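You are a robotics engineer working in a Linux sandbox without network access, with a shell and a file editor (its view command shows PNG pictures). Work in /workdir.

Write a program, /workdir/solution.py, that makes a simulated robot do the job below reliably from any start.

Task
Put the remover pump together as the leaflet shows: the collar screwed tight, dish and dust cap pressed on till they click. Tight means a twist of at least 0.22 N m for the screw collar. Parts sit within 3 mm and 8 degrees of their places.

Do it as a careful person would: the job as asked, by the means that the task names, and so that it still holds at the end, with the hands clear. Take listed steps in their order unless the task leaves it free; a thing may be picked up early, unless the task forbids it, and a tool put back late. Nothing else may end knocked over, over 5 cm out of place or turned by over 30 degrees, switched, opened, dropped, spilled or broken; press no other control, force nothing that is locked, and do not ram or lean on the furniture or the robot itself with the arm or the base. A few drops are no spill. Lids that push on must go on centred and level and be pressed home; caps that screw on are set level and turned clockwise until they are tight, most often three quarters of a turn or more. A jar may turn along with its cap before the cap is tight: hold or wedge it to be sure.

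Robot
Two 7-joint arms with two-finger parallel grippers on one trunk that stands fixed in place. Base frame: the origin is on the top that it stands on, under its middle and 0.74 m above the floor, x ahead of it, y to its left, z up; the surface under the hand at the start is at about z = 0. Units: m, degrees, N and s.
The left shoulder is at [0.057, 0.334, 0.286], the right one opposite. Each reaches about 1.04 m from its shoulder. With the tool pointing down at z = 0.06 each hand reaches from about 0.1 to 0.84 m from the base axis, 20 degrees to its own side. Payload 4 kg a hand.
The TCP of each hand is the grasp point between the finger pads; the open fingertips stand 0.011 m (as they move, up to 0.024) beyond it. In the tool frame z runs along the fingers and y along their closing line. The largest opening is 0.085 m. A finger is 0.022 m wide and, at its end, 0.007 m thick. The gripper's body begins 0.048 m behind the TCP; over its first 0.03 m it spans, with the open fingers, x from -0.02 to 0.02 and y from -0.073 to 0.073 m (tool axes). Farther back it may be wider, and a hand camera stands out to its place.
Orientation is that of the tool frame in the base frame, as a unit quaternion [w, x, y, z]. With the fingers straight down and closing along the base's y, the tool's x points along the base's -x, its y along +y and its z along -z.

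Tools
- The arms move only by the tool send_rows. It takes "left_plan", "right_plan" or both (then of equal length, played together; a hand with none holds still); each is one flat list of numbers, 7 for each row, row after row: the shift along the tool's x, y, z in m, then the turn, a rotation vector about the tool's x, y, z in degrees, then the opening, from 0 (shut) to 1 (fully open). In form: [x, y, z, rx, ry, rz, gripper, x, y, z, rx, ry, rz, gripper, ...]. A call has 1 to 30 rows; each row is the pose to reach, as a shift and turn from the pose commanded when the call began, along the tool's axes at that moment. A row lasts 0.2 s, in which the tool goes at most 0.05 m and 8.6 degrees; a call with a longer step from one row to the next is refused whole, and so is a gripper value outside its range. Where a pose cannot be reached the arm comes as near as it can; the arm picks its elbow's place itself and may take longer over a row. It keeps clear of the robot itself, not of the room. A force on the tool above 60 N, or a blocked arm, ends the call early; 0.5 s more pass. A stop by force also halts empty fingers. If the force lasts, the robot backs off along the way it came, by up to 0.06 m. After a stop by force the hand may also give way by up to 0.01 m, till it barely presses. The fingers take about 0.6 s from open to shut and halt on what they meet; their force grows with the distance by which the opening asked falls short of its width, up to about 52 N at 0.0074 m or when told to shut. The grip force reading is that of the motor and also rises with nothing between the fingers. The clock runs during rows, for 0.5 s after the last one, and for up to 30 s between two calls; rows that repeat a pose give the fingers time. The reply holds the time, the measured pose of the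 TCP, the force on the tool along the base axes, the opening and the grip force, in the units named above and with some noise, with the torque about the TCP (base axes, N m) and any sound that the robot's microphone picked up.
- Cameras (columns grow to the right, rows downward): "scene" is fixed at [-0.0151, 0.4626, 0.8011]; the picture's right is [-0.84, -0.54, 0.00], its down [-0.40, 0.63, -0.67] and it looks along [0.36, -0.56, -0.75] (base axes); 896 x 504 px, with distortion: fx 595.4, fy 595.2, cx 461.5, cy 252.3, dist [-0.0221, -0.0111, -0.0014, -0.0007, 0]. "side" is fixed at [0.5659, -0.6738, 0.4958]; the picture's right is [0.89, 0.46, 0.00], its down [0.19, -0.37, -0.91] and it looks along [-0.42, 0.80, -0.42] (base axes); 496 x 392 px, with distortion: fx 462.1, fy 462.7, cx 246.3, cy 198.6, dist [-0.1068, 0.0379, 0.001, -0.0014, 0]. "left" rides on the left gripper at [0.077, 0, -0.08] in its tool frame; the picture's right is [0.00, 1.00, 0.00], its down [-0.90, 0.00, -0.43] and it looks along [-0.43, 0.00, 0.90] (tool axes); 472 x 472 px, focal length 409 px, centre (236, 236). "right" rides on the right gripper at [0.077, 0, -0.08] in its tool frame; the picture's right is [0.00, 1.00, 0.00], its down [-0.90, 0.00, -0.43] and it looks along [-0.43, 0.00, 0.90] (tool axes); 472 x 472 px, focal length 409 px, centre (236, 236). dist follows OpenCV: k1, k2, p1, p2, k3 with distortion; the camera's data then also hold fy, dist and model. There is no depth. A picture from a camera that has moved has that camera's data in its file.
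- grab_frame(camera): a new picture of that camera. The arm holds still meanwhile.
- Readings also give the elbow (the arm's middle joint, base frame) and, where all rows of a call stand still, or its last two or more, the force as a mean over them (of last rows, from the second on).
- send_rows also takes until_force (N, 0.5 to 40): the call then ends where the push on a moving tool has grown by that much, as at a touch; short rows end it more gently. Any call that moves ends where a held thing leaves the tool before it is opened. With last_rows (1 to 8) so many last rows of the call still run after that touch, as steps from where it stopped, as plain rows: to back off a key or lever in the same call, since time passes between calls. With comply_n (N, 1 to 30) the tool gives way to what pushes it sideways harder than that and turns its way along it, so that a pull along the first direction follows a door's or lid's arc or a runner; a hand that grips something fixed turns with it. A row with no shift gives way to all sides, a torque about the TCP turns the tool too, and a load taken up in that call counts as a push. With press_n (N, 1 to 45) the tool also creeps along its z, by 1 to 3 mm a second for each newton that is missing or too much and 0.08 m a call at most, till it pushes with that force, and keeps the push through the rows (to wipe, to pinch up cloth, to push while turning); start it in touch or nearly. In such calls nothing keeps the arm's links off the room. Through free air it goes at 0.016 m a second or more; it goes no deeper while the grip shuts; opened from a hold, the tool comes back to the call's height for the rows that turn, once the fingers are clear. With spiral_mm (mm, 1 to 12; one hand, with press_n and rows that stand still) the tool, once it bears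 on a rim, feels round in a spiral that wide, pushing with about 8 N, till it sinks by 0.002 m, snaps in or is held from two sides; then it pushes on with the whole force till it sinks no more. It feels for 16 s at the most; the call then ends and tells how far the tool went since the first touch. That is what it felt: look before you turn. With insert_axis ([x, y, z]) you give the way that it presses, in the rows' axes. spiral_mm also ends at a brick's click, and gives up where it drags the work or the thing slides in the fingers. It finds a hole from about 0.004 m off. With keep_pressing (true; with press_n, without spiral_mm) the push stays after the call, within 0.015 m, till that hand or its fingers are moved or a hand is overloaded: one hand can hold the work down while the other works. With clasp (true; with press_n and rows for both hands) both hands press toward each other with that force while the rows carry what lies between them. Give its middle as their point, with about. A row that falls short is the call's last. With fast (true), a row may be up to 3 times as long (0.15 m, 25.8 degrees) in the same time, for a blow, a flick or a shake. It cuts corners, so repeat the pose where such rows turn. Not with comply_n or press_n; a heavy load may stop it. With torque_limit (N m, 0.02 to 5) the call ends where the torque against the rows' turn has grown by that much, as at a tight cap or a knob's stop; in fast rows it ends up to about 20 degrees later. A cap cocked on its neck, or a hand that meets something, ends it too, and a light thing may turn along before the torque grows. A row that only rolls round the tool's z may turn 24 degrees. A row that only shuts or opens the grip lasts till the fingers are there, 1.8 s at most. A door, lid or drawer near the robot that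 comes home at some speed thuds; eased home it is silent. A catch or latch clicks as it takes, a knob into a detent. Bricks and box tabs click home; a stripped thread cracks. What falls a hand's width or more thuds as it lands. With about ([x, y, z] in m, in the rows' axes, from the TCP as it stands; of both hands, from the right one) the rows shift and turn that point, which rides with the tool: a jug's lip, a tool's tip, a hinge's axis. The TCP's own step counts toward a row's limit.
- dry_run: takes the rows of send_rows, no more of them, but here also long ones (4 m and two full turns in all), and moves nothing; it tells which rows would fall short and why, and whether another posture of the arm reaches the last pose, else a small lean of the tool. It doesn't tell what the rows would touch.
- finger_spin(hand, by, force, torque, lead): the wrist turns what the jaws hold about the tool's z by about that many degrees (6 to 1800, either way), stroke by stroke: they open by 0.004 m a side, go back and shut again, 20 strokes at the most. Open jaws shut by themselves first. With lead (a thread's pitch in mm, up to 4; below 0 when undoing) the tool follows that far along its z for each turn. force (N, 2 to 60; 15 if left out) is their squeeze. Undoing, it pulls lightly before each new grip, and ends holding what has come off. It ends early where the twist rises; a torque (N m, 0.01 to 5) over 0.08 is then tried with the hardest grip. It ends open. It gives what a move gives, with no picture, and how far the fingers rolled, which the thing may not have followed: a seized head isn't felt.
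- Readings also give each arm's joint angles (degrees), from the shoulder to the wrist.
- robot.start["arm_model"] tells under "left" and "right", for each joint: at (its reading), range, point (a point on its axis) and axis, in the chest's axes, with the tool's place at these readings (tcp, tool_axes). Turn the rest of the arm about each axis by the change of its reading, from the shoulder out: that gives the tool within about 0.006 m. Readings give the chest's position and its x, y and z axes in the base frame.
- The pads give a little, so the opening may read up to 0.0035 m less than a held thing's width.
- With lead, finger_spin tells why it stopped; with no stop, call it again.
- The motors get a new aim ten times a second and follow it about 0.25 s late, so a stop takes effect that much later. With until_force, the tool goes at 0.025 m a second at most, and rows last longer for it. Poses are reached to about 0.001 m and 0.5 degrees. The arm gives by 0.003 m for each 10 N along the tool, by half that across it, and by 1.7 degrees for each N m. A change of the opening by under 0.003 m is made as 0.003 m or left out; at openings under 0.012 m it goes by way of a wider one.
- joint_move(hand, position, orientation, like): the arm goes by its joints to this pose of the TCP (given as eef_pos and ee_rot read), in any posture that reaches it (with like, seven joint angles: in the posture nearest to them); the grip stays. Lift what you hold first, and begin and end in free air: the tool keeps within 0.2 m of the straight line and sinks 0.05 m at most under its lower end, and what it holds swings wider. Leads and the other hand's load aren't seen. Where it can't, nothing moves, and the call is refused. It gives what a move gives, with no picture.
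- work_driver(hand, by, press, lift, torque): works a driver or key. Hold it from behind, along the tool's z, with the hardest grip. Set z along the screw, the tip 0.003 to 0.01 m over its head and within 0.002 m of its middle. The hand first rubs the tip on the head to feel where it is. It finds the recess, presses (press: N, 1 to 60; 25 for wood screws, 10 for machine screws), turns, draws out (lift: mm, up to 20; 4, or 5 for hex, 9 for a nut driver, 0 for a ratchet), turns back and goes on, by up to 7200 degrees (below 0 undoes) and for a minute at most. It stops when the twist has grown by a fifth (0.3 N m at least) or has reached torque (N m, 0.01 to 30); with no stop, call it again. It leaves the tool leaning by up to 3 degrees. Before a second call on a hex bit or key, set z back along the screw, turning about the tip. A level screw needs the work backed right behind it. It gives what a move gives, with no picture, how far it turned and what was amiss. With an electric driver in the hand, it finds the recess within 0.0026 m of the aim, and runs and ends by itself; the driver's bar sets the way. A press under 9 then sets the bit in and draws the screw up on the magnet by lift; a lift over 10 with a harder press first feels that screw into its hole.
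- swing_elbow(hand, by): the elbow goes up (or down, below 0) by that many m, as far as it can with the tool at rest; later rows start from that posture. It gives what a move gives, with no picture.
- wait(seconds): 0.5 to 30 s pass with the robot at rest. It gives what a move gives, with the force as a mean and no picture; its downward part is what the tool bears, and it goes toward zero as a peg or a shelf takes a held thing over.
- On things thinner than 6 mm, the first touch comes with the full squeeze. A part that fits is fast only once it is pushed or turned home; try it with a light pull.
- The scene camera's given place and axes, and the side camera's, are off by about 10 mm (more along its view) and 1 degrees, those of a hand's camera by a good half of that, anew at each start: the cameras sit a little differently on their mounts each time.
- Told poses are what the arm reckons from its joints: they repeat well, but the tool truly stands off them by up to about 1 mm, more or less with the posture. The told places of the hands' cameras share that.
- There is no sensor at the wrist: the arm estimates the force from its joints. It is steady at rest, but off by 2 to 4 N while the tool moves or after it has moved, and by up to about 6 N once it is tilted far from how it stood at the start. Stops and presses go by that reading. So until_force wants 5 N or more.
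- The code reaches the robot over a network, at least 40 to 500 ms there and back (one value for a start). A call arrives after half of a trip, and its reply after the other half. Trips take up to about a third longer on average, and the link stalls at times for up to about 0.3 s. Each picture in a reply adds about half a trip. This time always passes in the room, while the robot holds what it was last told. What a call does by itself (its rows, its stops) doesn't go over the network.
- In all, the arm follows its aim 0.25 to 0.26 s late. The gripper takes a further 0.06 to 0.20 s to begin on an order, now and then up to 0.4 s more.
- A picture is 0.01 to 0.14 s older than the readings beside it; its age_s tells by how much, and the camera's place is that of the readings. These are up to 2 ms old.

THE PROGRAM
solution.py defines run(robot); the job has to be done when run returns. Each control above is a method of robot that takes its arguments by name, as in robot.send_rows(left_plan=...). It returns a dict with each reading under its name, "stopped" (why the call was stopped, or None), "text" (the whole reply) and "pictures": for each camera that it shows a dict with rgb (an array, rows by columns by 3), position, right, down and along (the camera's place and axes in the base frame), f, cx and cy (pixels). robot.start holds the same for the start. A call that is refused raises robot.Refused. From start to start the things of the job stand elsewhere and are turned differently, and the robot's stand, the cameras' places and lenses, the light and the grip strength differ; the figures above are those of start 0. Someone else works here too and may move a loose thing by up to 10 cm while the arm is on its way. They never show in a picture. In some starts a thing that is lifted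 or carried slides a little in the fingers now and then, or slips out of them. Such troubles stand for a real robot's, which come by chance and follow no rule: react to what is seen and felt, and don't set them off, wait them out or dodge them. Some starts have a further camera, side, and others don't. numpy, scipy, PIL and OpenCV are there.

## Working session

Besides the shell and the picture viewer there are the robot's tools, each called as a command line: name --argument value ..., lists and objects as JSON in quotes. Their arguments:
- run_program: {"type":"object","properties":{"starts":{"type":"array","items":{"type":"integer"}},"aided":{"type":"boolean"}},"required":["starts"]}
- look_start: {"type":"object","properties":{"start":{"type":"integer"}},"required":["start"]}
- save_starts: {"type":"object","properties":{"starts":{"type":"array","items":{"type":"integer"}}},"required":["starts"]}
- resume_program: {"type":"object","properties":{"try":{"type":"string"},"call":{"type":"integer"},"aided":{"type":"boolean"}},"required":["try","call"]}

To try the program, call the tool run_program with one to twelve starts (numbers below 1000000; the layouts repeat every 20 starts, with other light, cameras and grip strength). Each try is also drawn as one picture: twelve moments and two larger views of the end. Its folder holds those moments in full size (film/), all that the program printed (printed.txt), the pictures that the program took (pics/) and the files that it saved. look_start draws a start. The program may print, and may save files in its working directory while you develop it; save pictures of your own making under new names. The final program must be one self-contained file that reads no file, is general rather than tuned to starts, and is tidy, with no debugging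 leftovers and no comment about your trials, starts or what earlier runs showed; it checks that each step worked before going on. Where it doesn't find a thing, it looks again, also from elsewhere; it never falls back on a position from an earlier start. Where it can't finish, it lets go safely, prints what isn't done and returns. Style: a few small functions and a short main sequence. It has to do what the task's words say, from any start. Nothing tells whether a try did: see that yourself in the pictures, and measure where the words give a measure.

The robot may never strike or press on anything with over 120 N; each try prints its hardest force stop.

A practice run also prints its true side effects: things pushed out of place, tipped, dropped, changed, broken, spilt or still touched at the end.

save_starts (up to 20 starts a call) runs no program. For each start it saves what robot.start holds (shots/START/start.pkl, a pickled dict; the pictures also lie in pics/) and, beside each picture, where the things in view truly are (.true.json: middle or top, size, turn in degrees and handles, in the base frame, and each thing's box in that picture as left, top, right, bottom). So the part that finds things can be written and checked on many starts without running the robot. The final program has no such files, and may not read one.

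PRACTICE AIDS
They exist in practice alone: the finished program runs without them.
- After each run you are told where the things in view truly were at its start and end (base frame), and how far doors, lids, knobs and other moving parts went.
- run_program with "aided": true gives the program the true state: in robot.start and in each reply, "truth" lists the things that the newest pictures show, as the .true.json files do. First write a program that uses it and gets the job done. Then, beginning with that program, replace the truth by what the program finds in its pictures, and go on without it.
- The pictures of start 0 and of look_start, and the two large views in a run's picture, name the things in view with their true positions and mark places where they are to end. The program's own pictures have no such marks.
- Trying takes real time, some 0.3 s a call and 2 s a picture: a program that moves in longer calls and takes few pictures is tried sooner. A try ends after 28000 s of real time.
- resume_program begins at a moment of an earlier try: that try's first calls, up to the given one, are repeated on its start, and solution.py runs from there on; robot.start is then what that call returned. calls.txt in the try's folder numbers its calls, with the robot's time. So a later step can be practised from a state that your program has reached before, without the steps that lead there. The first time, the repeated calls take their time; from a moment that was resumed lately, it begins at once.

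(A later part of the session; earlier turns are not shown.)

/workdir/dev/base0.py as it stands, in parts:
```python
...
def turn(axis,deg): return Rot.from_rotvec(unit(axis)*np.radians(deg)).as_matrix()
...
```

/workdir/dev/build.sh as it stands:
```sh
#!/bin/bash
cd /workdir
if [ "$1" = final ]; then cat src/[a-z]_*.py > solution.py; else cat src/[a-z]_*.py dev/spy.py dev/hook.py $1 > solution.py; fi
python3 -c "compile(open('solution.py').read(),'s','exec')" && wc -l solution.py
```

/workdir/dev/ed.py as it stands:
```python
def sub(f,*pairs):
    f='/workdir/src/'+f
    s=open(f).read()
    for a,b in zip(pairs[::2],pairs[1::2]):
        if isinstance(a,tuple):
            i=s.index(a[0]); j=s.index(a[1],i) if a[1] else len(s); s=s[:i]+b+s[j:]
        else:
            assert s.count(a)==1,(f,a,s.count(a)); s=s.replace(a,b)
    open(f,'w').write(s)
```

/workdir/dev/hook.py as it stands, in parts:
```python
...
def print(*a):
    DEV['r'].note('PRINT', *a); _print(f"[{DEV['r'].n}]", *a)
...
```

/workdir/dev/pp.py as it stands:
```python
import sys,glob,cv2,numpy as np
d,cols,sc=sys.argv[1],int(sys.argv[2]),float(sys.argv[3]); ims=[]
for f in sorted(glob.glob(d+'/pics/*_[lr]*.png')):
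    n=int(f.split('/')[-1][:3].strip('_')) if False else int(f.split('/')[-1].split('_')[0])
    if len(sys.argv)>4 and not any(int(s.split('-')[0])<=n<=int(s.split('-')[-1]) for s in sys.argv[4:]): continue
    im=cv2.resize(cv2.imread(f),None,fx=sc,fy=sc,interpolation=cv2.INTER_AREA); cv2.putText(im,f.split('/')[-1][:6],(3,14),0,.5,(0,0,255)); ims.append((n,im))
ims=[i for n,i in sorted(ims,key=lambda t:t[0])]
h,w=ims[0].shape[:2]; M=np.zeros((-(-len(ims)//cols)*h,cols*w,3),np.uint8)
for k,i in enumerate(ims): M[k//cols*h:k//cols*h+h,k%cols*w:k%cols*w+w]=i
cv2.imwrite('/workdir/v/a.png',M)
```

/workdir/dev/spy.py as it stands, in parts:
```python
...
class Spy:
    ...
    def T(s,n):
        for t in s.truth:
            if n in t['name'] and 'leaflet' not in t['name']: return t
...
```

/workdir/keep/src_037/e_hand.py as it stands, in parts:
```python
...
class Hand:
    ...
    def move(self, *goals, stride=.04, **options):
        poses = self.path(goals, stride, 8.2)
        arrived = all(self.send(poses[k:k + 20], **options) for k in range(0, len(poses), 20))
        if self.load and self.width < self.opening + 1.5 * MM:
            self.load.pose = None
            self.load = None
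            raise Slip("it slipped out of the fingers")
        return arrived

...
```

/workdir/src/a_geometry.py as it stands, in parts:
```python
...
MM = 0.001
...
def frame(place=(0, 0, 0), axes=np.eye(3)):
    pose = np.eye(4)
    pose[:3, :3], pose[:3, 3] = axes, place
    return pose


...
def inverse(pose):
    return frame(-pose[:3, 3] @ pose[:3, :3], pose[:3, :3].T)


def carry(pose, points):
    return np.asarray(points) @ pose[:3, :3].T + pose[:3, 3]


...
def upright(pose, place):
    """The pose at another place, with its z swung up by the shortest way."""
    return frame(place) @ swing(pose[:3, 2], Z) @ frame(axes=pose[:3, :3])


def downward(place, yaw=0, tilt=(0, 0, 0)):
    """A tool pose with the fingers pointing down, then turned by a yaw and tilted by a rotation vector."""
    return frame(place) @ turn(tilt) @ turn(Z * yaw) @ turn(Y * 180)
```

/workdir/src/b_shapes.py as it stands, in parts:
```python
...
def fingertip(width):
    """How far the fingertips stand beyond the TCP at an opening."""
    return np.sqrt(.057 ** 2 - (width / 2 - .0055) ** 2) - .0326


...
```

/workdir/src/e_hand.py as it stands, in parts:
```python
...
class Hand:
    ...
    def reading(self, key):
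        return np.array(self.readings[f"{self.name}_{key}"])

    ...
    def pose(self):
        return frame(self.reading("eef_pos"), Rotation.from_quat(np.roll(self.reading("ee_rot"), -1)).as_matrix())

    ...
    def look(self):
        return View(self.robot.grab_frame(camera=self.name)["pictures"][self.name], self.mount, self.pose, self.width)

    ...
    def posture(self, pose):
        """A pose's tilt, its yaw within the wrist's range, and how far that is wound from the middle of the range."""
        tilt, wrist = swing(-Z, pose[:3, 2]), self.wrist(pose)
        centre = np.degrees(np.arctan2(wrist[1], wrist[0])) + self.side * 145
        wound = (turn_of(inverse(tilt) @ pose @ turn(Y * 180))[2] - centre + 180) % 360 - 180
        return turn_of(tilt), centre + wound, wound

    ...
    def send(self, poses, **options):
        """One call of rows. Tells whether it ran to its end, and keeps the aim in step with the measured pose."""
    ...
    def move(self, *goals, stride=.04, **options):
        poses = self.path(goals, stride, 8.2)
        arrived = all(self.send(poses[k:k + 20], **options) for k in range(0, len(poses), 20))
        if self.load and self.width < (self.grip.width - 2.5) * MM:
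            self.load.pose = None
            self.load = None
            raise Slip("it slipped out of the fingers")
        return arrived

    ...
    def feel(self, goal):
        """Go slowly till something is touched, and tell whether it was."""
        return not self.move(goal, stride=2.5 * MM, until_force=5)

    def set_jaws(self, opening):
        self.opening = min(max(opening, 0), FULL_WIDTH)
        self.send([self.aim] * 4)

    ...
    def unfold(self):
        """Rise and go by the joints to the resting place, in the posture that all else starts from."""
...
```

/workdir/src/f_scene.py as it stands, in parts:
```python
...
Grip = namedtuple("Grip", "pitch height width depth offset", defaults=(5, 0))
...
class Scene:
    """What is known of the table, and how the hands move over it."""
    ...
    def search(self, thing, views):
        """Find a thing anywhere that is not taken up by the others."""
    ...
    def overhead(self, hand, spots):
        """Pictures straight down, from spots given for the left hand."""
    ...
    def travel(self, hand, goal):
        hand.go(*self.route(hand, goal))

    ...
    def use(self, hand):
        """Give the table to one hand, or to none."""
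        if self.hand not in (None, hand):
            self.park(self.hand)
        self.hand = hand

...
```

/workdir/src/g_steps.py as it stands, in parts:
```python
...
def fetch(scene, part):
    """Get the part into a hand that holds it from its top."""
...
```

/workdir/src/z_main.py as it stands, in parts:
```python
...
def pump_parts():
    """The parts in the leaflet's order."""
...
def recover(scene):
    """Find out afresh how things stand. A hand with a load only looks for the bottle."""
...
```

```bash
cd /workdir && cat > dev/cy.py <<'E'
import glob,sys,collections,numpy as np
S=collections.defaultdict(list)
for f in sorted(glob.glob(f'runs/{sys.argv[1]}_*/cycles.txt')):
    n=0
    for l in open(f):
        if l[0]=='#': print('   ',l.strip()); continue
        d=eval(l); n+=1
        lost=d['a'] is None or d['a'][2]<d['z0'][2]-15; cling=d['b'] is not None and d['b'][2]>-45
        S[d['v']].append((lost,cling,d['w0'],d['f0'],0 if lost else d['a'][3]))
        if lost or cling or d['a'][3]>6: print(f[-14:-11],'LOST' if lost else 'CLING' if cling else 'tilt',*[str(v).replace(' ','') for v in d.values()])
    print(f,n)
for v,r in sorted(S.items()): r=np.array(r,float); print(v,len(r),'lost',r[:,0].sum(),'cling',r[:,1].sum(),np.round(np.median(r[:,2:],0),1),r[:,4].max())
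E
python3 dev/cy.py 040
```

```text
312 LOST 0 (0,1.5,3) True 6.7 0.1 [-15,2,-24] 6.7 0.1 [-72,52,-144,0] [-11,2,-104,0]
312 LOST 1 (32,0,3) False 1.5 0.0 [-13,9,-43] 1.5 0.1 [-73,62,-145,0] [-10,12,-105,0]
312 LOST 2 (0,1.5,3) True 6.3 0.0 [-12,7,-24] 6.3 0.0 [-71,53,-144,0] [-11,2,-104,0]
312 CLING 4 (0,0.5,3) True 9.6 21.0 [-10,10,-23] 9.6 21.0 [-9,10,-23,0] [-11,13,-23,0]
    # shake [-12, 14, -23, 1]
    # shake [-12, 13, -23, 1]
    # shake [-13, 14, -23, 1]
runs/040_start312/cycles.txt 5
315 LOST 0 (32,0,3) True 4.5 40.4 [-6,16,-24] 2.0 0.1 [-6,10,-104,0] [-5,10,-103,0]
315 LOST 2 (0,1.5,3) True 8.0 0.0 [-11,8,-25] 8.0 0.0 [-74,56,-144,0] [-13,6,-103,0]
315 LOST 12 (32,0,3) True 4.5 40.8 [-4,16,-24] 2.0 0.0 [-14,23,-152,0] [45,-28,-113,0]
315 LOST 13 (32,0,3) False 2.5 0.1 [-15,1,-58] 2.5 0.1 [-75,58,-144,0] [33,-36,-113,0]
315 LOST 14 (20,0,3) False 2.7 0.5 [-15,6,-64] 2.7 0.0 [-71,61,-144,0] [37,-33,-114,0]
315 LOST 15 (20,0,3) False 3.5 0.0 [-7,14,-59] 3.5 0.0 [-68,66,-144,0] [42,-29,-113,0]
315 LOST 16 (0,1.5,3) True 9.2 24.2 [-13,1,-24] 6.7 0.0 [-17,14,-144,0] [39,-38,-112,0]
315 LOST 21 (0,-0.7,3) True 9.5 8.4 [-11,-1,-22] 5.5 0.1 [-17,35,-150,179] [23,4,-110,180]
315 tilt 22 (0,-0.7,3) True 9.5 25.5 [-8,11,-23] 9.5 25.4 [-6,12,-22,179] [-7,12,-102,180]
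315 tilt 23 (0,-0.7,3) True 9.5 26.9 [-10,6,-22] 9.5 27.0 [-11,8,-22,177] [-11,7,-102,180]
315 tilt 24 (0,0.5,3) True 9.5 26.2 [-13,1,-22] 9.5 26.7 [-14,1,-22,179] [-12,2,-103,180]
315 LOST 25 (20,0,3) True 4.7 41.3 [-12,10,-26] 2.0 0.1 [-55,38,-147,166] [8,-14,-108,166]
315 LOST 26 (20,0,3) True 4.0 0.5 [-17,2,-24] 3.5 0.0 [-76,52,-145,166] [6,-21,-108,166]
315 LOST 27 (0,1.5,3) True 7.5 0.0 [-10,8,-24] 7.5 0.1 [-70,59,-144,166] [11,-15,-108,166]
315 LOST 28 (0,0.5,3) True 7.3 0.0 [-12,6,-23] 7.3 0.1 [-73,55,-144,166] [9,-18,-108,166]
315 LOST 29 (20,0,3) True 2.5 0.1 [-16,5,-25] 2.7 0.1 [-75,55,-145,166] [5,-20,-109,166]
315 tilt 30 (0,0.5,3) True 7.3 0.0 [-6,11,-23] 7.3 0.0 [-7,11,-23,165] [-7,12,-103,180]
315 tilt 31 (0,0.5,3) True 9.5 9.9 [-11,0,-22] 9.5 14.4 [-12,0,-23,178] [-12,0,-103,180]
315 tilt 32 (20,0,3) True 4.7 13.6 [-15,2,-24] 4.7 13.6 [-15,-1,-25,178] [-16,-1,-104,180]
315 tilt 33 (32,0,3) True 4.5 40.7 [-15,6,-25] 4.5 40.1 [-15,5,-25,180] [-16,5,-105,180]
315 tilt 34 (20,0,3) True 4.5 14.8 [-9,13,-25] 4.5 15.4 [-11,12,-24,178] [-10,12,-105,180]
315 tilt 35 (0,0.5,3) True 9.5 26.8 [-10,10,-23] 9.5 27.3 [-9,10,-23,180] [-8,10,-104,180]
runs/040_start315/cycles.txt 36
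316 LOST 0 (32,0,3) True 2.1 0.1 [-13,10,-25] 2.1 0.1 [-72,59,-145,0] [-13,9,-104,0]
316 LOST 3 (0,0.5,3) True 6.5 0.0 [-14,3,-23] 6.0 0.0 [-71,53,-143,0] [-10,4,-103,0]
316 LOST 7 (0,-0.7,3) True 9.6 14.4 [-9,10,-22] 6.0 0.0 [-34,28,-149,178] [23,-25,-110,180]
316 LOST 8 (0,1.5,3) True 6.0 0.1 [-13,3,-26] 6.0 0.0 [-71,53,-143,180] [19,-34,-112,180]
316 LOST 9 (0,1.5,3) False 6.0 0.0 [-7,7,-42] 6.0 0.1 [-70,61,-144,180] [23,-27,-112,180]
316 LOST 10 (32,0,3) True 4.7 42.7 [-16,4,-25] 1.3 0.1 [-39,45,-145,180] [53,-41,-113,180]
316 LOST 11 (0,0.5,3) False 6.5 0.0 [-9,11,-56] 6.8 0.0 [-69,63,-142,180] [62,-36,-111,180]
316 LOST 12 (0,1.5,3) True 7.3 0.0 [-11,5,-26] 7.3 0.0 [-72,57,-144,180] [58,-39,-112,180]
316 LOST 13 (0,1.5,3) True 6.8 0.9 [-14,-2,-25] 6.8 0.0 [-74,51,-143,180] [57,-44,-112,180]
316 LOST 14 (20,0,3) True 4.4 42.2 [-15,3,-25] 2.1 0.0 [-12,1,-141,180] [59,-42,-113,180]
316 LOST 15 (0,0.5,3) False 8.1 0.0 [-10,11,-55] 8.1 0.1 [-69,62,-142,180] [66,-36,-112,180]
316 LOST 16 (0,0.5,3) False 7.5 0.0 [-9,8,-40] 7.5 0.1 [-69,60,-143,180] [64,-38,-111,180]
316 LOST 17 (0,-0.7,3) False 7.5 0.1 [-8,10,-41] 7.5 0.1 [-69,61,-141,180] [65,-38,-110,180]
316 LOST 18 (0,1.5,3) True 7.3 0.3 [-11,5,-26] 7.3 0.0 [-69,57,-144,180] [65,-40,-112,180]
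316 tilt 19 (0,-0.7,3) True 9.6 27.3 [-13,1,-22] 9.6 26.3 [-14,0,-22,179] [-13,0,-102,180]
316 LOST 20 (0,1.5,3) True 7.3 0.0 [-13,2,-24] 7.3 0.1 [-72,51,-145,180] [-12,-1,-104,180]
316 tilt 21 (0,-0.7,3) True 9.6 27.9 [-9,8,-22] 9.6 28.2 [-11,8,-21,180] [-9,8,-102,180]
316 tilt 22 (20,0,3) True 4.7 42.7 [-5,15,-24] 4.7 43.1 [-8,13,-24,178] [-8,13,-105,180]
316 LOST 23 (0,1.5,3) True 6.0 0.2 [-12,4,-24] 6.0 0.2 [-70,52,-144,180] [-13,1,-104,180]
316 tilt 24 (20,0,3) True 4.4 42.4 [-11,12,-24] 4.4 42.5 [-12,10,-24,180] [-12,11,-105,180]
316 tilt 25 (0,0.5,3) True 9.6 28.9 [-10,9,-23] 9.6 29.0 [-10,9,-22,179] [-9,10,-103,180]
316 tilt 26 (32,0,3) True 4.4 42.8 [-16,4,-24] 4.4 42.4 [-16,3,-25,179] [-16,4,-105,180]
316 tilt 27 (20,0,3) True 4.7 43.5 [-9,12,-25] 4.7 43.0 [-13,9,-24,174] [-14,9,-105,180]
316 tilt 28 (0,0.5,3) True 9.6 24.3 [-7,12,-23] 9.6 24.0 [-7,11,-23,177] [-6,12,-103,180]
316 LOST 29 (0,-0.7,3) True 7.3 0.1 [-13,-1,-22] 7.3 0.1 [-70,51,-142,180] [-10,1,-102,180]
316 tilt 30 (20,0,3) True 4.7 42.8 [-5,14,-25] 4.7 42.7 [-10,13,-25,179] [-10,13,-105,180]
316 LOST 31 (0,1.5,3) True 8.1 0.1 [-7,11,-26] 8.1 0.1 [-66,63,-144,180] [-8,10,-104,180]
316 tilt 32 (0,-0.7,3) True 9.6 26.3 [-12,2,-22] 9.6 26.1 [-12,2,-22,180] [-12,3,-102,180]
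316 tilt 33 (32,0,3) True 4.7 42.5 [-4,17,-24] 4.7 43.0 [-6,15,-24,179] [-6,15,-105,180]
316 tilt 34 (0,0.5,3) True 9.6 24.0 [-13,1,-24] 9.6 23.6 [-13,2,-23,180] [-15,1,-103,180]
316 tilt 35 (20,0,3) True 4.7 43.1 [-13,9,-24] 4.7 42.7 [-14,8,-25,180] [-14,7,-105,180]
runs/040_start316/cycles.txt 36
317 LOST 1 (0,1.5,3) True 7.3 0.7 [-10,9,-25] 7.3 0.0 [-68,56,-144,0] [-7,6,-105,0]
317 CLING 7 (0,-0.7,3) True 10.0 14.5 [-12,3,-22] 10.0 14.8 [-12,3,-22,2] [-17,4,-22,2]
    # shake [-44, 9, -110, 0]
317 LOST 8 (0,1.5,3) True 6.0 0.3 [-12,6,-26] 6.0 0.1 [-71,58,-143,0] [-42,14,-112,0]
317 LOST 9 (0,-0.7,3) False 6.5 0.2 [-13,6,-28] 6.5 0.0 [-72,54,-142,0] [-43,13,-110,0]
317 tilt 12 (0,-0.7,3) True 10.0 26.8 [-10,11,-24] 10.0 26.3 [-7,12,-21,11] [-7,10,-102,26]
317 tilt 13 (0,0.5,3) True 10.0 14.1 [-12,7,-23] 10.0 13.6 [-11,6,-22,7] [-10,7,-103,26]
317 LOST 14 (32,0,3) True 5.5 41.6 [-8,14,-24] 2.0 0.1 [-10,10,-114,24] [-11,12,-105,21]
317 tilt 15 (0,-0.7,3) True 10.0 23.4 [-12,3,-23] 10.0 23.2 [-11,5,-22,10] [-11,3,-102,0]
317 tilt 17 (0,-0.7,3) True 10.0 23.3 [-8,10,-23] 10.0 22.7 [-8,11,-23,13] [-7,10,-102,27]
317 LOST 18 (0,1.5,3) True 6.0 0.0 [-8,10,-26] 6.0 0.1 [-66,63,-144,0] [-5,12,-104,0]
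317 tilt 21 (0,0.5,3) True 10.0 14.1 [-11,8,-23] 10.0 14.5 [-10,8,-22,8] [-10,9,-103,25]
317 tilt 23 (0,0.5,3) True 10.0 24.8 [-11,8,-22] 10.0 24.7 [-10,8,-23,14] [-9,8,-103,0]
317 LOST 24 (0,1.5,3) True 6.0 0.6 [-13,5,-25] 6.0 0.0 [-71,56,-144,0] [-11,4,-104,0]
317 tilt 25 (0,1.5,3) True 6.5 0.4 [-13,1,-25] 6.5 0.0 [-12,1,-22,15] [-12,1,-104,26]
317 tilt 26 (20,0,3) True 4.5 40.0 [-16,3,-26] 4.5 40.1 [-15,-2,-22,15] [-16,-3,-106,24]
317 CLING 29 (0,1.5,3) True 10.0 15.4 [-12,7,-24] 10.0 15.2 [-11,8,-22,7] [-14,11,-23,7]
    # shake [-15, 11, -22, 7]
    # shake [-14, 11, -23, 7]
    # shake [-15, 11, -22, 7]
runs/040_start317/cycles.txt 30
(0, -0.7, 3) 18 lost 5.0 cling 1.0 [ 9.6 23.4  1.5] 180.0
(0, 0.5, 3) 24 lost 5.0 cling 1.0 [ 9.5 22.5  1.5] 180.0
(0, 1.5, 3) 20 lost 17.0 cling 1.0 [7.  0.2 0. ] 15.0
(20, 0, 3) 27 lost 6.0 cling 0.0 [ 4.5 40.   3. ] 180.0
(32, 0, 3) 18 lost 7.0 cling 0.0 [ 4.5 40.8  0. ] 180.0
```

```bash
cd /workdir && python3 - <<'E'
import glob,re,numpy as np,collections
N=collections.Counter()
for f in sorted(glob.glob('runs/03[13]*/trace.txt')+glob.glob('runs/02[67]*/trace.txt')):
    L=open(f).read().split('\n'); out=[]; first=False
    for l in L:
        if l.startswith('## best line_up'): first=True
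        m=re.match(r'## sight (\w+) .*tilt ([\d.]+) moved (\[[^]]*\])',l)
        if m and m[1]!='bottle' and first:
            first=False; mv=np.array(eval(m[3])); k=re.search(r'k=(\d)',l); N[m[1]]+=1
            if abs(mv[2])>2 or float(m[2])>5 or (k and k[1]!='0'): out.append(f'{m[1]}:t{m[2]},z{mv[2]},k{k and k[1]}')
        if 'PRINT' in l and 'slip' in l: out.append('SLIP '+l.split()[5])
    if out: print(f[5:-10],*out)
print(N)
E
python3 dev/pp.py runs/037_start317 5 .55 694-696 741-743 767-784
```

```text
027_start61 SLIP spring: collar:t0.5,z2.1,k0
027_start82 SLIP seal:
033_start210 SLIP seal:
033_start213 SLIP barrel:
033_start215 SLIP seal:
033_start217 dish:t0.8,z2.1,k0
Counter({'plunger': 43, 'seal': 42, 'collar': 42, 'barrel': 41, 'spring': 41, 'dish': 39, 'cap': 39})
```

View /workdir/v/a.png

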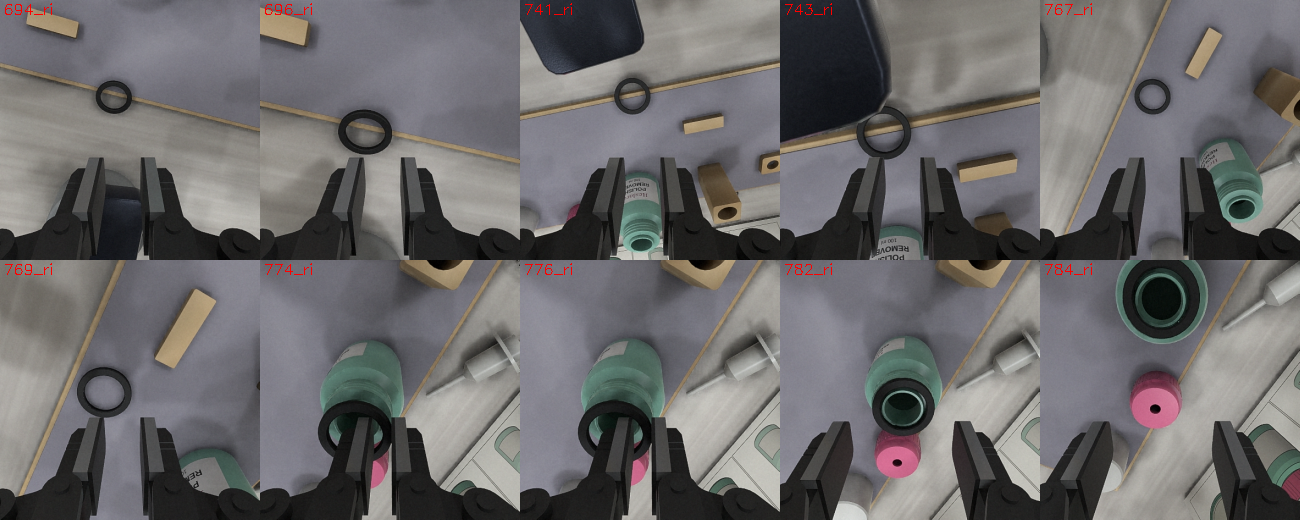

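```bash
cd /workdir && python3 - <<'E'
exec(open('/workdir/dev/ed.py').read())
sub('e_hand.py','self.width < (self.grip.width - 2.5) * MM:','self.width < self.opening + 1.5 * MM:')
E
cat > dev/x16.py <<'E'

VARIANTS = [(0, -.7, 3, 0), (0, -.7, 8, 0), (0, -.7, 3, 1), (12, -.7, 3, 0), (17, -.7, 3, 0), ('out', -3, 0, 0)]
CYCLES = 55
def _run(robot):
    r = robot; scene = Scene(robot, pump_parts()); part = scene.parts[0]; rng = np.random.default_rng(); out = open('cycles.txt', 'w')
    for h in scene.hands: h.unfold()
    recover(scene); part.grips = [Grip(0, 3, 10, 3.5, 13.2)]
    h = scene.hands[1]; scene.use(h); home = np.array(r.T('seal')['centre']); scene.hands = (h,)
    def log(*a): builtins.print(*a, file=out); out.flush()
    def tru():
        h.look(); t = r.T('seal')
        if t is None: return None
        return np.round((np.array(t['centre']) - h.pose[:3, 3]) * 1e3).astype(int).tolist() + [min(t['tilt'], 180 - t['tilt'])]
    def uncling(g, b):
        ways = list(rng.permutation(['regrip', 'rock', 'shake'])) + ['wipe', 'wipe']
        for way in ways:
            if b is None or b[2] < -45: break
            yaw = h.posture(h.aim)[1]; g = downward(home + Z * (fingertip(.01) - .002), yaw) @ frame(Y * .0132)
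            if way == 'regrip':
                h.move(frame(Z * .002) @ g); h.set_jaws(0); h.set_jaws(.018)
            if way == 'shake':
                h.move(frame(Z * .012) @ g); h.send([frame(Z * z) @ h.aim for z in (.1, 0, 0, .1, 0, 0)], fast=True)
            if way == 'rock':
                for s in (1, -1):
                    t = g @ frame(Z * fingertip(.01)) @ turn(Y * 20 * s) @ frame(-Z * fingertip(.01))
                    h.move(frame(Z * .012) @ t); h.feel(t); h.move(frame(Z * .012) @ t)
            if way == 'wipe':
                c = carry(scene.board.pose, np.array([40, 94.6, 70]) * MM); d = scene.board.pose[:3, 0]
                t = downward(c - d * .05 + Z * fingertip(.018), np.degrees(np.arctan2(d[1], d[0])) - 270) 
                h.move(frame(Z * .1) @ h.aim, frame(Z * .08 - d * .02) @ t, frame(-d * .02) @ t); h.feel(frame(d * .006) @ t); h.move(frame(Z * .08) @ h.aim)
            h.move(frame(Z * .08) @ g); b = tru(); log('#', way, b)
    h.opening = .018
    for k in range(CYCLES):
        t = r.T('seal')
        for again in range(4):
            if t is not None and np.linalg.norm(np.array(t['centre']) - home) < .006 and min(t['tilt'], 180 - t['tilt']) < 3: break
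            try:
                part.pose, part.not_at, part.failed_grasps = None, [], part.failed_grasps if again else []
                scene.search(part, scene.overhead(h, [(home[0] + dx, -home[1] + dy) for dx, dy in ((.06, .12), (.1, .05), (.05, 0))]))
                fetch(scene, part); g = upright(h.aim @ h.held, home - Z * .001) @ inverse(h.held)
                scene.travel(h, frame(Z * .02) @ g); h.feel(g); h.load = None; h.set_jaws(.018); h.move(frame(Z * .08) @ g); uncling(g, tru())
            except Mishap as e: log('#', e); h.load = None
            t = r.T('seal')
        else: break
        c = np.array(t['centre']); v = VARIANTS[rng.integers(len(VARIANTS))]; lean, tip, squeeze, slow = v
        if lean == 'out':
            w = .021; tool = lambda c: downward(c + Z * (fingertip(w) - .002 + tip * MM), yaw); yaw = np.degrees(np.arctan2(*scene.board.pose[1::-1, 0])) - 90; slack = .026
        else:
            L = np.radians(lean); slack = .008; yaw = rng.uniform(-180, -100)
            lo, hi = (-4 * np.tan(L), 4 / np.tan(L)) if lean else (0, 22)
            inner = np.sqrt(13.6 ** 2 - ((hi - lo) / 2) ** 2); w = (18.4 - inner - .4) * MM
            tool = lambda c: downward(c - Z * .002, yaw) @ frame(np.array([-(lo + hi) / 2, (18.4 + inner) / 2, -tip]) * MM) @ turn(Y * lean) @ frame([.011, 0, -fingertip(w)])
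        g = tool(c + rng.normal(0, .5 * MM, 3) * (1, 1, 0)); h.opening = w + slack
        if k == 0: scene.travel(h, frame(Z * .1) @ g)
        h.move(frame(Z * .08) @ g, frame(Z * .012) @ g); ok = h.move(g, stride=5 * MM, until_force=9); h.set_jaws(w - squeeze * MM)
        w0, f0, z0 = h.width, h.reading('grip_force'), np.round((c - h.pose[:3, 3]) * 1e3).astype(int).tolist(); fz = float(h.reading('force')[2])
        if slow: h.move(frame(Z * .012) @ g, stride=.002)
        h.move(frame(Z * .12) @ g, frame([.03, -.02, .12]) @ g, stride=.012 if slow else .04); w1, f1, a = h.width, h.reading('grip_force'), tru()
        g = tool(home)
        h.move(frame(Z * .12) @ g, frame(Z * .01) @ g); h.move(frame(Z * .002) @ g, stride=3 * MM); h.set_jaws(h.width + slack); h.move(frame(Z * .08) @ g); b = tru()
        log(repr(dict(k=k, v=v, ok=ok, w0=round(w0 * 1e3, 1), f0=float(f0), fz=fz, z0=z0, w1=round(w1 * 1e3, 1), f1=float(f1), a=a, b=b)))
        uncling(g, b)
E
dev/build.sh dev/x16.py; sed -i 's/sorted(S.items())/sorted(S.items(),key=str)/' dev/cy.py
```

```text
1417 solution.py
```

run_program --starts '[312,316,315,210,215,318]' --aided true

```text
start 312: the program ran to its end; ended at 506 s after 256 calls; force stops 0; side effects: none; picture: runs/041_start312/film.png
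truly, at the start (base frame, m): neck seal middle [0.246, 0.009, 0.02], turned -96.0 degrees; pump barrel middle [0.377, -0.006, 0.016], turned 106.0 degrees; coil spring middle [0.291, 0.054, 0.024], turned 152.0 degrees; pump plunger middle [0.261, 0.16, 0.016], turned -170.0 degrees; screw collar middle [0.325, -0.166, 0.025], turned 83.0 degrees; pump dish middle [0.242, -0.06, 0.018], turned -167.0 degrees; dust cap middle [0.385, -0.21, 0.02], turned -15.0 degrees; remover pump leaflet middle [0.545, -0.123, 0.133], turned -96.0 degrees; ribbon reel middle [0.533, -0.436, 0.015], turned -6.0 degrees; pump bottle middle [0.316, -0.089, 0.051], turned -96.0 degrees; small work board middle [0.276, -0.085, 0.037], turned -96.0 degrees; ribbon reel middle [0.478, -0.561, 0.015], turned -6.0 degrees
truly, at the end (base frame, m): neck seal middle [0.222, -0.07, 0.024], turned 139.0 degrees; pump barrel middle [0.369, 0.005, 0.016], turned 96.0 degrees; coil spring middle [0.263, 0.066, 0.024], turned 155.0 degrees; pump plunger middle [0.261, 0.163, 0.016], turned -172.0 degrees; screw collar middle [0.31, -0.152, 0.025], turned 86.0 degrees; pump dish middle [0.221, -0.051, 0.018], turned -164.0 degrees; dust cap middle [0.385, -0.21, 0.02], turned -15.0 degrees; pump bottle middle [0.296, -0.076, 0.051], turned -93.0 degrees; small work board middle [0.256, -0.074, 0.037], turned -93.0 degrees; remover pump leaflet middle [0.545, -0.123, 0.133], turned -96.0 degrees; purple shorts middle [0.322, 0.462, 0.038], its own corners (two of the hem, then the upper outer ends) [[0.306, 0.418, 0.005], [0.437, 0.413, 0.005], [0.447, 0.516, 0.01], [0.303, 0.558, 0.006]], the middle of its top edge [0.4, 0.474, 0.005], 18% lying open; washing tub middle [0.343, 0.466, 0.043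], turned -6.0 degrees

start 316: the program ran to its end; ended at 306 s after 180 calls; force stops 0; side effects: none; picture: runs/041_start316/film.png
truly, at the start (base frame, m): neck seal middle [0.251, 0.131, 0.02], turned -88.0 degrees; pump barrel middle [0.387, -0.142, 0.019], turned -31.0 degrees; coil spring middle [0.283, 0.008, 0.024], turned 13.0 degrees; pump plunger middle [0.279, 0.307, 0.016], turned -84.0 degrees; screw collar middle [0.396, -0.022, 0.022], turned 111.0 degrees; pump dish middle [0.256, -0.049, 0.018], turned -88.0 degrees; dust cap middle [0.297, -0.177, 0.03], turned 95.0 degrees; remover pump leaflet middle [0.554, 0.106, 0.133], turned -86.0 degrees; pump bottle middle [0.334, 0.044, 0.051], turned -88.0 degrees; small work board middle [0.294, 0.043, 0.037], turned -88.0 degrees; ribbon reel middle [0.602, -0.265, 0.015], turned 2.0 degrees; ribbon reel middle [0.567, -0.397, 0.015], turned 2.0 degrees; wrapping paper pack middle [0.567, 0.484, 0.016], turned -85.0 degrees
truly, at the end (base frame, m): neck seal middle [0.256, 0.155, 0.017], turned -55.0 degrees; pump barrel middle [0.386, -0.11, 0.019], turned -33.0 degrees; coil spring middle [0.286, 0.043, 0.024], turned 11.0 degrees; pump plunger middle [0.279, 0.314, 0.016], turned -79.0 degrees; screw collar middle [0.403, 0.003, 0.021], turned 94.0 degrees; pump dish middle [0.257, -0.013, 0.018], turned -89.0 degrees; dust cap middle [0.295, -0.143, 0.03], turned 94.0 degrees; pump bottle middle [0.338, 0.078, 0.051], turned -89.0 degrees; small work board middle [0.298, 0.077, 0.037], turned -89.0 degrees; remover pump leaflet middle [0.554, 0.106, 0.133], turned -86.0 degrees; purple shorts middle [0.257, 0.59, 0.038], its own corners (two of the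 hem, then the upper outer ends) [[0.248, 0.544, 0.005], [0.378, 0.559, 0.005], [0.372, 0.663, 0.01], [0.223, 0.682, 0.006]], the middle of its top edge [0.331, 0.614, 0.005], 18% lying open; washing tub middle [0.277, 0.597, 0.043], turned 2.0 degrees; wrapping paper pack middle [0.567, 0.484, 0.016], turned -85.0 degrees

start 315: the program ran to its end; ended at 524 s after 341 calls; force stops 0; side effects: none; picture: runs/041_start315/film.png
truly, at the start (base frame, m): neck seal middle [0.284, 0.163, 0.02], turned -92.0 degrees; pump barrel middle [0.418, 0.241, 0.015], turned 123.0 degrees; coil spring middle [0.326, -0.027, 0.024], turned 59.0 degrees; pump plunger middle [0.346, 0.296, 0.026], turned -108.0 degrees; screw collar middle [0.434, 0.034, 0.015], turned 35.0 degrees; pump dish middle [0.351, -0.191, 0.008], turned 111.0 degrees; dust cap middle [0.289, -0.13, 0.03], turned 4.0 degrees; remover pump leaflet middle [0.59, 0.064, 0.133], turned -92.0 degrees; ribbon reel middle [0.605, -0.257, 0.015], turned -2.0 degrees; pump bottle middle [0.361, 0.071, 0.051], turned -92.0 degrees; ribbon reel middle [0.561, -0.386, 0.015], turned -2.0 degrees; small work board middle [0.321, 0.072, 0.037], turned -92.0 degrees; wrapping paper pack middle [0.624, 0.493, 0.016], turned -89.0 degrees
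truly, at the end (base frame, m): neck seal middle [0.345, 0.239, 0.017], turned 137.0 degrees; pump barrel middle [0.417, 0.241, 0.016], turned 122.0 degrees; coil spring middle [0.326, -0.026, 0.024], turned 59.0 degrees; pump plunger middle [0.346, 0.297, 0.026], turned -108.0 degrees; screw collar middle [0.434, 0.034, 0.015], turned 35.0 degrees; pump dish middle [0.351, -0.191, 0.008], turned 111.0 degrees; dust cap middle [0.289, -0.129, 0.03], turned 4.0 degrees; pump bottle middle [0.36, 0.072, 0.051], turned -92.0 degrees; small work board middle [0.32, 0.073, 0.037], turned -92.0 degrees; purple shorts middle [0.323, 0.621, 0.038], its own corners (two of the hem, then the upper outer ends) [[0.31, 0.576, 0.005], [0.441, 0.581, 0.005], [0.443, 0.685, 0.01], [0.296, 0.715, 0.006]], the middle of its top edge [0.399, 0.639, 0.005], 18% lying open; washing tub middle [0.343, 0.627, 0.043], turned -2.0 degrees; remover pump leaflet middle [0.59, 0.064, 0.133], turned -92.0 degrees; wrapping paper pack middle [0.624, 0.493, 0.016], turned -89.0 degrees

start 210: the program ran to its end; ended at 416 s after 241 calls; force stops 0; side effects: none; picture: runs/041_start210/film.png
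truly, at the start (base frame, m): neck seal middle [0.211, 0.048, 0.02], turned -91.0 degrees; pump barrel middle [0.34, 0.114, 0.019], turned 94.0 degrees; coil spring middle [0.382, -0.179, 0.014], turned 11.0 degrees; pump plunger middle [0.213, 0.128, 0.026], turned -91.0 degrees; screw collar middle [0.289, -0.139, 0.025], turned -91.0 degrees; pump dish middle [0.329, -0.277, 0.015], turned -64.0 degrees; dust cap middle [0.379, -0.121, 0.02], turned -80.0 degrees; remover pump leaflet middle [0.52, -0.047, 0.133], turned -91.0 degrees; ribbon reel middle [0.54, -0.367, 0.015], turned -1.0 degrees; pump bottle middle [0.29, -0.044, 0.051], turned -91.0 degrees; ribbon reel middle [0.498, -0.497, 0.015], turned -1.0 degrees; small work board middle [0.25, -0.043, 0.037], turned -91.0 degrees
truly, at the end (base frame, m): neck seal middle [0.208, 0.045, 0.016], turned -145.0 degrees; pump barrel middle [0.357, 0.064, 0.016], turned -73.0 degrees; coil spring middle [0.382, -0.179, 0.014], turned 11.0 degrees; pump plunger middle [0.223, 0.09, 0.026], turned -91.0 degrees; screw collar middle [0.297, -0.177, 0.025], turned -91.0 degrees; pump dish middle [0.337, -0.317, 0.015], turned -66.0 degrees; dust cap middle [0.379, -0.121, 0.02], turned -80.0 degrees; pump bottle middle [0.299, -0.082, 0.051], turned -91.0 degrees; small work board middle [0.259, -0.081, 0.037], turned -91.0 degrees; remover pump leaflet middle [0.52, -0.047, 0.133], turned -91.0 degrees; washing tub middle [0.263, 0.512, 0.043], turned -1.0 degrees

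start 215: the program ran to its end; ended at 290 s after 178 calls; force stops 0; side effects: none; picture: runs/041_start215/film.png
truly, at the start (base frame, m): neck seal middle [0.284, 0.163, 0.02], turned -92.0 degrees; pump barrel middle [0.418, 0.241, 0.015], turned 123.0 degrees; coil spring middle [0.326, -0.027, 0.024], turned 59.0 degrees; pump plunger middle [0.346, 0.296, 0.026], turned -108.0 degrees; screw collar middle [0.434, 0.034, 0.015], turned 35.0 degrees; pump dish middle [0.351, -0.191, 0.008], turned 111.0 degrees; dust cap middle [0.289, -0.13, 0.03], turned 4.0 degrees; pump bottle middle [0.361, 0.071, 0.051], turned -92.0 degrees; remover pump leaflet middle [0.59, 0.064, 0.133], turned -92.0 degrees; small work board middle [0.321, 0.072, 0.037], turned -92.0 degrees; ribbon reel middle [0.605, -0.257, 0.015], turned -2.0 degrees; ribbon reel middle [0.561, -0.386, 0.015], turned -2.0 degrees
truly, at the end (base frame, m): neck seal middle [0.273, 0.148, 0.017], turned -38.0 degrees; pump barrel middle [0.418, 0.24, 0.015], turned 123.0 degrees; coil spring middle [0.326, -0.027, 0.024], turned 59.0 degrees; pump plunger middle [0.346, 0.297, 0.026], turned -108.0 degrees; screw collar middle [0.434, 0.034, 0.015], turned 35.0 degrees; pump dish middle [0.351, -0.191, 0.008], turned 111.0 degrees; dust cap middle [0.289, -0.13, 0.03], turned 4.0 degrees; pump bottle middle [0.361, 0.071, 0.051], turned -92.0 degrees; small work board middle [0.321, 0.072, 0.037], turned -92.0 degrees; purple shorts middle [0.323, 0.621, 0.038], its own corners (two of the hem, then the upper outer ends) [[0.31, 0.576, 0.005], [0.441, 0.581, 0.005], [0.443, 0.685, 0.01], [0.296, 0.715, 0.006]], the middle of its top edge [0.399, 0.639, 0.005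], 18% lying open; washing tub middle [0.343, 0.627, 0.043], turned -2.0 degrees; remover pump leaflet middle [0.59, 0.064, 0.133], turned -92.0 degrees

start 318: the program ran to its end; ended at 1108 s after 790 calls; force stops 0; side effects: none; picture: runs/041_start318/film.png
truly, at the start (base frame, m): neck seal middle [0.32, 0.154, 0.02], turned -96.0 degrees; pump barrel middle [0.477, -0.026, 0.011], turned -4.0 degrees; coil spring middle [0.384, -0.092, 0.024], turned 68.0 degrees; pump plunger middle [0.457, 0.276, 0.026], turned -93.0 degrees; screw collar middle [0.387, -0.025, 0.025], turned 41.0 degrees; pump dish middle [0.3, -0.025, 0.018], turned -96.0 degrees; dust cap middle [0.317, -0.142, 0.03], turned -50.0 degrees; pump bottle middle [0.39, 0.057, 0.051], turned -96.0 degrees; remover pump leaflet middle [0.619, 0.033, 0.133], turned -96.0 degrees; small work board middle [0.351, 0.061, 0.037], turned -96.0 degrees
truly, at the end (base frame, m): neck seal middle [0.318, 0.154, 0.017], turned -109.0 degrees; pump barrel middle [0.477, -0.026, 0.011], turned -4.0 degrees; coil spring middle [0.378, -0.084, 0.024], turned 71.0 degrees; pump plunger middle [0.429, 0.287, 0.026], turned -89.0 degrees; screw collar middle [0.377, -0.017, 0.025], turned 45.0 degrees; pump dish middle [0.29, -0.022, 0.018], turned -92.0 degrees; dust cap middle [0.315, -0.139, 0.03], turned -47.0 degrees; pump bottle middle [0.375, 0.064, 0.051], turned -92.0 degrees; small work board middle [0.336, 0.066, 0.037], turned -92.0 degrees; remover pump leaflet middle [0.619, 0.033, 0.133], turned -96.0 degrees; purple shorts middle [0.391, 0.608, 0.038], its own corners (two of the hem, then the upper outer ends) [[0.376, 0.564, 0.005], [0.507, 0.56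, 0.005], [0.515, 0.664, 0.01], [0.371, 0.704, 0.006]], the middle of its top edge [0.468, 0.621, 0.005], 18% lying open; washing tub middle [0.412, 0.612, 0.043], turned -6.0 degrees
```

```bash
cd /workdir && python3 dev/cy.py 041 | cut -c1-130 | head -90
```

```text
210 CLING 0 (0,-0.7,3,1) True 9.6 23.2 0.8 [-4,11,-23] 9.6 23.3 [-5,13,-23,0] [-5,16,-23,0]
    # rock [-6, 16, -102, 0]
210 CLING 1 (0,-0.7,3,0) True 10.0 13.0 -1.6 [-12,5,-23] 10.0 12.4 [-12,5,-22,1] [-17,6,-22,1]
    # shake [-16, 6, -22, 1]
    # regrip [-16, 7, -22, 1]
    # rock [-16, 6, -102, 0]
210 CLING 4 (0,-0.7,8,0) True 9.6 25.8 2.4 [-8,10,-23] 9.6 26.5 [-7,11,-23,0] [-10,15,-23,0]
    # shake [-9, 14, -23, 0]
    # rock [-9, 13, -103, 0]
210 LOST 7 (12,-0.7,3,0) True 6.0 0.9 2.9 [2,13,-25] 5.6 0.1 [-32,35,-142,0] [-1,15,-103,0]
210 tilt 8 (17,-0.7,3,0) True 5.2 13.5 4.9 [-3,16,-25] 4.8 13.2 [-6,14,-26,8] [-7,15,-105,0]
210 LOST 10 (0,-0.7,3,0) True 9.6 12.0 2.6 [-12,3,-23] 6.0 0.2 [-41,42,-145,15] [-14,24,-104,15]
    # it lay too hemmed in, and was drawn clear
    # the fingers missed it
    # the fingers missed it
runs/041_start210/cycles.txt 11
215 tilt 0 (12,-0.7,3,0) True 4.8 37.4 5.6 [-6,14,-26] 4.4 37.7 [-11,12,-24,14] [-12,12,-104,24]
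    # the fingers missed it
215 LOST 2 (12,-0.7,3,0) True 6.0 0.9 3.3 [-2,14,-24] 6.0 0.0 [-34,32,-144,0] [-5,11,-103,0]
215 tilt 4 (17,-0.7,3,0) True 4.4 46.4 2.8 [-14,10,-25] 4.4 46.2 [-14,5,-24,7] [-16,5,-104,0]
215 LOST 5 (12,-0.7,3,0) True 6.0 1.4 3.4 [-10,10,-24] 6.0 0.1 [-43,26,-143,22] [-18,1,-104,20]
    # it slipped out of the fingers
    # it lies otherwise than it seemed
    # the fingers missed it
    # it lies otherwise than it seemed
runs/041_start215/cycles.txt 6
312 CLING 1 (0,-0.7,3,0) True 9.6 9.6 -1.1 [-12,3,-22] 9.6 10.0 [-13,3,-21,1] [-17,3,-22,1]
    # rock [-16, 4, -102, 0]
312 CLING 4 (0,-0.7,3,0) True 10.0 13.9 -0.9 [-13,6,-22] 10.0 12.7 [-11,6,-22,1] [-16,8,-21,1]
    # rock [-15, 7, -103, 0]
312 LOST 6 (12,-0.7,3,0) True 6.3 0.4 0.3 [-9,12,-23] 6.3 0.0 [-42,29,-143,0] [-9,9,-102,0]
312 CLING 8 (0,-0.7,3,0) True 10.0 11.3 0.1 [-14,4,-22] 10.0 11.1 [-12,3,-22,1] [-17,5,-22,1]
    # shake [-17, 4, -23, 1]
    # regrip [-17, 5, -23, 1]
    # rock [-17, 5, -103, 0]
312 LOST 10 (12,-0.7,3,0) True 5.9 1.0 -0.1 [3,15,-24] 5.6 0.0 [-32,35,-144,0] [2,20,-103,0]
    # shake [-12, -13, -21, 0]
    # regrip [-13, -13, -22, 0]
    # rock [-12, -12, -21, 5]
    # wipe [38, -9, -111, 0]
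    # it lay too hemmed in, and was drawn clear
    # it lay too hemmed in, and was drawn clear
    # something is in the way
runs/041_start312/cycles.txt 11
315 LOST 6 (12,-0.7,3,0) True 6.0 0.8 2.8 [-3,13,-24] 5.5 0.0 [-37,34,-143,0] [-7,15,-103,0]
315 tilt 8 (0,-0.7,3,1) True 10.0 25.5 2.8 [-11,7,-22] 10.0 12.4 [-10,9,-21,9] [-10,8,-102,0]
315 tilt 9 (17,-0.7,3,0) True 4.7 11.6 1.7 [-9,12,-25] 4.7 11.7 [-13,10,-23,14] [-13,11,-104,0]
315 CLING 10 (0,-0.7,3,0) True 9.5 25.7 2.1 [-10,8,-22] 9.5 25.8 [-11,8,-22,2] [-13,12,-22,2]
    # shake [-13, 11, -22, 2]
    # rock [-13, 10, -102, 0]
315 LOST 11 (12,-0.7,3,0) True 6.5 0.2 0.8 [-4,14,-24] 6.0 0.2 [-35,34,-144,0] [-8,15,-102,0]
315 CLING 13 (0,-0.7,3,1) True 9.5 24.5 3.9 [-7,11,-22] 9.5 24.4 [-7,12,-22,0] [-10,16,-21,0]
    # shake [-9, 16, -22, 0]
    # regrip [-9, 17, -22, 0]
    # rock [-8, 15, -102, 0]
315 CLING 15 (0,-0.7,3,1) True 10.0 13.2 1.9 [-10,9,-22] 10.0 12.6 [-9,10,-22,1] [-13,12,-22,1]
    # regrip [-13, 13, -23, 1]
    # shake [-14, 13, -23, 1]
    # rock [-12, 11, -102, 0]
315 LOST 19 (12,-0.7,3,0) True 6.5 2.1 2.3 [-2,13,-24] 5.5 0.0 [-8,13,-95,0] [-7,15,-104,0]
315 LOST 20 (12,-0.7,3,0) True 6.0 1.7 3.5 [-8,12,-24] 5.3 0.1 [-42,29,-144,24] [-18,8,-104,24]
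    # it slipped out of the fingers
    # it lay too hemmed in, and was drawn clear
    # it lies otherwise than it seemed
    # it lies otherwise than it seemed
runs/041_start315/cycles.txt 21
316 tilt 3 (17,-0.7,3,0) True 4.7 42.1 4.5 [-10,11,-24] 4.7 42.3 [-14,8,-22,13] [-15,9,-104,0]
316 CLING 4 (0,-0.7,3,1) True 9.9 15.6 1.0 [-9,12,-22] 9.9 15.0 [-9,10,-22,0] [-11,13,-22,0]
    # regrip [-12, 14, -22, 1]
    # rock [-11, 13, -103, 0]
316 LOST 6 (12,-0.7,3,0) True 6.5 0.1 1.3 [-13,7,-23] 6.5 0.1 [-44,24,-144,0] [-14,4,-103,0]
316 LOST 7 (12,-0.7,3,0) True 5.7 3.0 3.0 [-12,9,-24] 5.2 0.0 [-48,21,-145,20] [-20,-2,-106,20]
    # the fingers missed it
    # it lay too hemmed in, and was drawn clear
    # it lay too hemmed in, and was drawn clear
    # the fingers missed it
runs/041_start316/cycles.txt 8
318 CLING 1 (0,-0.7,3,1) True 10.1 9.6 0.3 [-1,13,-22] 10.1 9.0 [-1,13,-22,2] [-2,17,-21,1]
    # rock [-2, 16, -102, 0]
318 CLING 3 (0,-0.7,8,0) True 9.5 31.8 1.0 [-8,11,-22] 9.5 32.0 [-8,11,-22,0] [-10,15,-22,0]
    # rock [-8, 14, -103, 0]
318 CLING 6 (0,-0.7,3,0) True 10.1 13.9 2.0 [-11,8,-22] 10.1 13.5 [-10,7,-22,1] [-15,10,-21,1]
    # regrip [-16, 10, -22, 1]
    # rock [-16, 9, -102, 0]
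318 LOST 7 (12,-0.7,3,0) True 5.9 2.3 3.2 [3,14,-24] 5.6 0.1 [-33,34,-145,22] [-8,16,-105,22]
318 CLING 16 (0,-0.7,3,0) True 10.1 8.9 1.7 [-2,11,-22] 10.1 8.7 [-2,13,-22,0] [-2,17,-22,0]
    # regrip [-2, 18, -22, 0]
    # shake [-2, 18, -21, 0]
    # rock [-2, 17, -102, 0]
318 CLING 17 (0,-0.7,3,1) True 10.1 10.5 2.1 [-10,7,-22] 10.1 10.5 [-11,8,-22,2] [-14,10,-21,2]
```

```bash
cd /workdir && python3 dev/cy.py 041 | cut -c1-110 | tail -n +91 | grep -v "regrip\|shake\|(12," ; grep -h "out" runs/041*/cycles.txt | grep "^{" | sed "s/'[a-z0-9]*': //g;s/ //g"
```

```text
    # rock [-24, 2, -105, 20]
318 CLING 20 (0,-0.7,3,1) True 10.1 9.8 0.6 [-12,6,-22] 10.1 9.5 [-11,6,-21,0] [-15,9,-22,0]
    # rock [-14, 7, -103, 0]
318 tilt 23 (17,-0.7,3,0) True 5.3 7.2 3.5 [-6,13,-24] 5.3 7.3 [-11,12,-23,8] [-11,11,-104,0]
    # rock [-13, -11, -103, 0]
318 CLING 26 (0,-0.7,3,0) True 10.1 12.6 0.7 [-13,2,-22] 10.1 12.0 [-13,2,-22,0] [-17,3,-22,0]
    # rock [-15, 1, -102, 0]
318 tilt 31 (17,-0.7,3,0) True 4.9 13.1 1.9 [-2,15,-25] 4.6 13.4 [-6,15,-24,8] [-6,15,-105,0]
318 tilt 41 (17,-0.7,3,0) True 4.9 8.8 3.8 [-2,16,-25] 4.6 7.7 [-7,14,-26,9] [-7,13,-105,0]
    # rock [0, -19, -20, 2]
    # wipe [47, -10, -110, 0]
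    # the arm was stopped on its way
    # it lay too hemmed in, and was drawn clear
runs/041_start318/cycles.txt 44
('out', -3, 0, 0) 15 lost 0.0 cling 0.0 [21.7  2.9  0. ] 3.0
(0, -0.7, 3, 0) 23 lost 1.0 cling 8.0 [ 9.6 12.6  1. ] 4.0
(0, -0.7, 3, 1) 15 lost 0.0 cling 7.0 [ 9.6 11.4  1. ] 9.0
(0, -0.7, 8, 0) 10 lost 0.0 cling 2.0 [ 9.5 31.7  0. ] 1.0
(17, -0.7, 3, 0) 18 lost 0.0 cling 0.0 [ 4.9 13.3  5.5] 14.0
{5,('out',-3,0,0),True,22.0,3.2,2.0,[-1,2,-19],22.0,3.4,[0,2,-19,0],[0,1,-100,0]}
{5,('out',-3,0,0),True,20.4,4.1,0.9,[0,-1,-20],20.4,4.2,[1,0,-20,2],[1,0,-99,0]}
{1,('out',-3,0,0),True,22.0,2.9,3.0,[0,-1,-19],22.5,3.5,[0,-1,-19,0],[2,0,-100,0]}
{2,('out',-3,0,0),True,22.0,2.8,1.3,[-1,0,-19],22.0,2.7,[0,0,-19,0],[1,0,-100,0]}
{3,('out',-3,0,0),True,21.5,2.8,0.8,[-1,-1,-20],21.5,3.3,[0,1,-20,0],[0,1,-100,0]}
{17,('out',-3,0,0),True,21.5,2.6,3.0,[0,1,-20],21.5,4.1,[0,1,-19,0],[2,2,-100,0]}
{18,('out',-3,0,0),True,22.0,3.5,0.9,[0,0,-20],22.0,3.3,[0,0,-19,3],[0,1,-99,0]}
{1,('out',-3,0,0),True,21.6,2.9,0.8,[0,0,-19],21.6,3.2,[0,1,-19,1],[-1,0,-100,0]}
{5,('out',-3,0,0),True,21.6,3.0,0.4,[0,0,-19],21.6,2.6,[0,-1,-19,0],[1,0,-99,0]}
{19,('out',-3,0,0),True,22.0,2.6,2.3,[0,0,-19],22.0,3.1,[0,-1,-19,0],[-1,1,-100,0]}
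{22,('out',-3,0,0),True,22.0,2.4,0.2,[0,1,-19],22.0,2.2,[1,0,-19,1],[0,2,-99,0]}
{32,('out',-3,0,0),True,21.7,2.7,3.8,[-1,-1,-20],21.7,2.5,[0,-1,-20,0],[2,-2,-99,0]}
{34,('out',-3,0,0),True,21.7,3.0,0.9,[1,0,-20],21.7,2.9,[1,0,-20,0],[0,1,-99,0]}
{39,('out',-3,0,0),True,21.7,3.5,1.4,[1,0,-20],21.7,2.9,[0,-1,-20,1],[-1,1,-98,0]}
{40,('out',-3,0,0),True,19.9,3.4,0.9,[1,0,-19],19.9,4.1,[1,0,-19,0],[-1,0,-100,0]}
```

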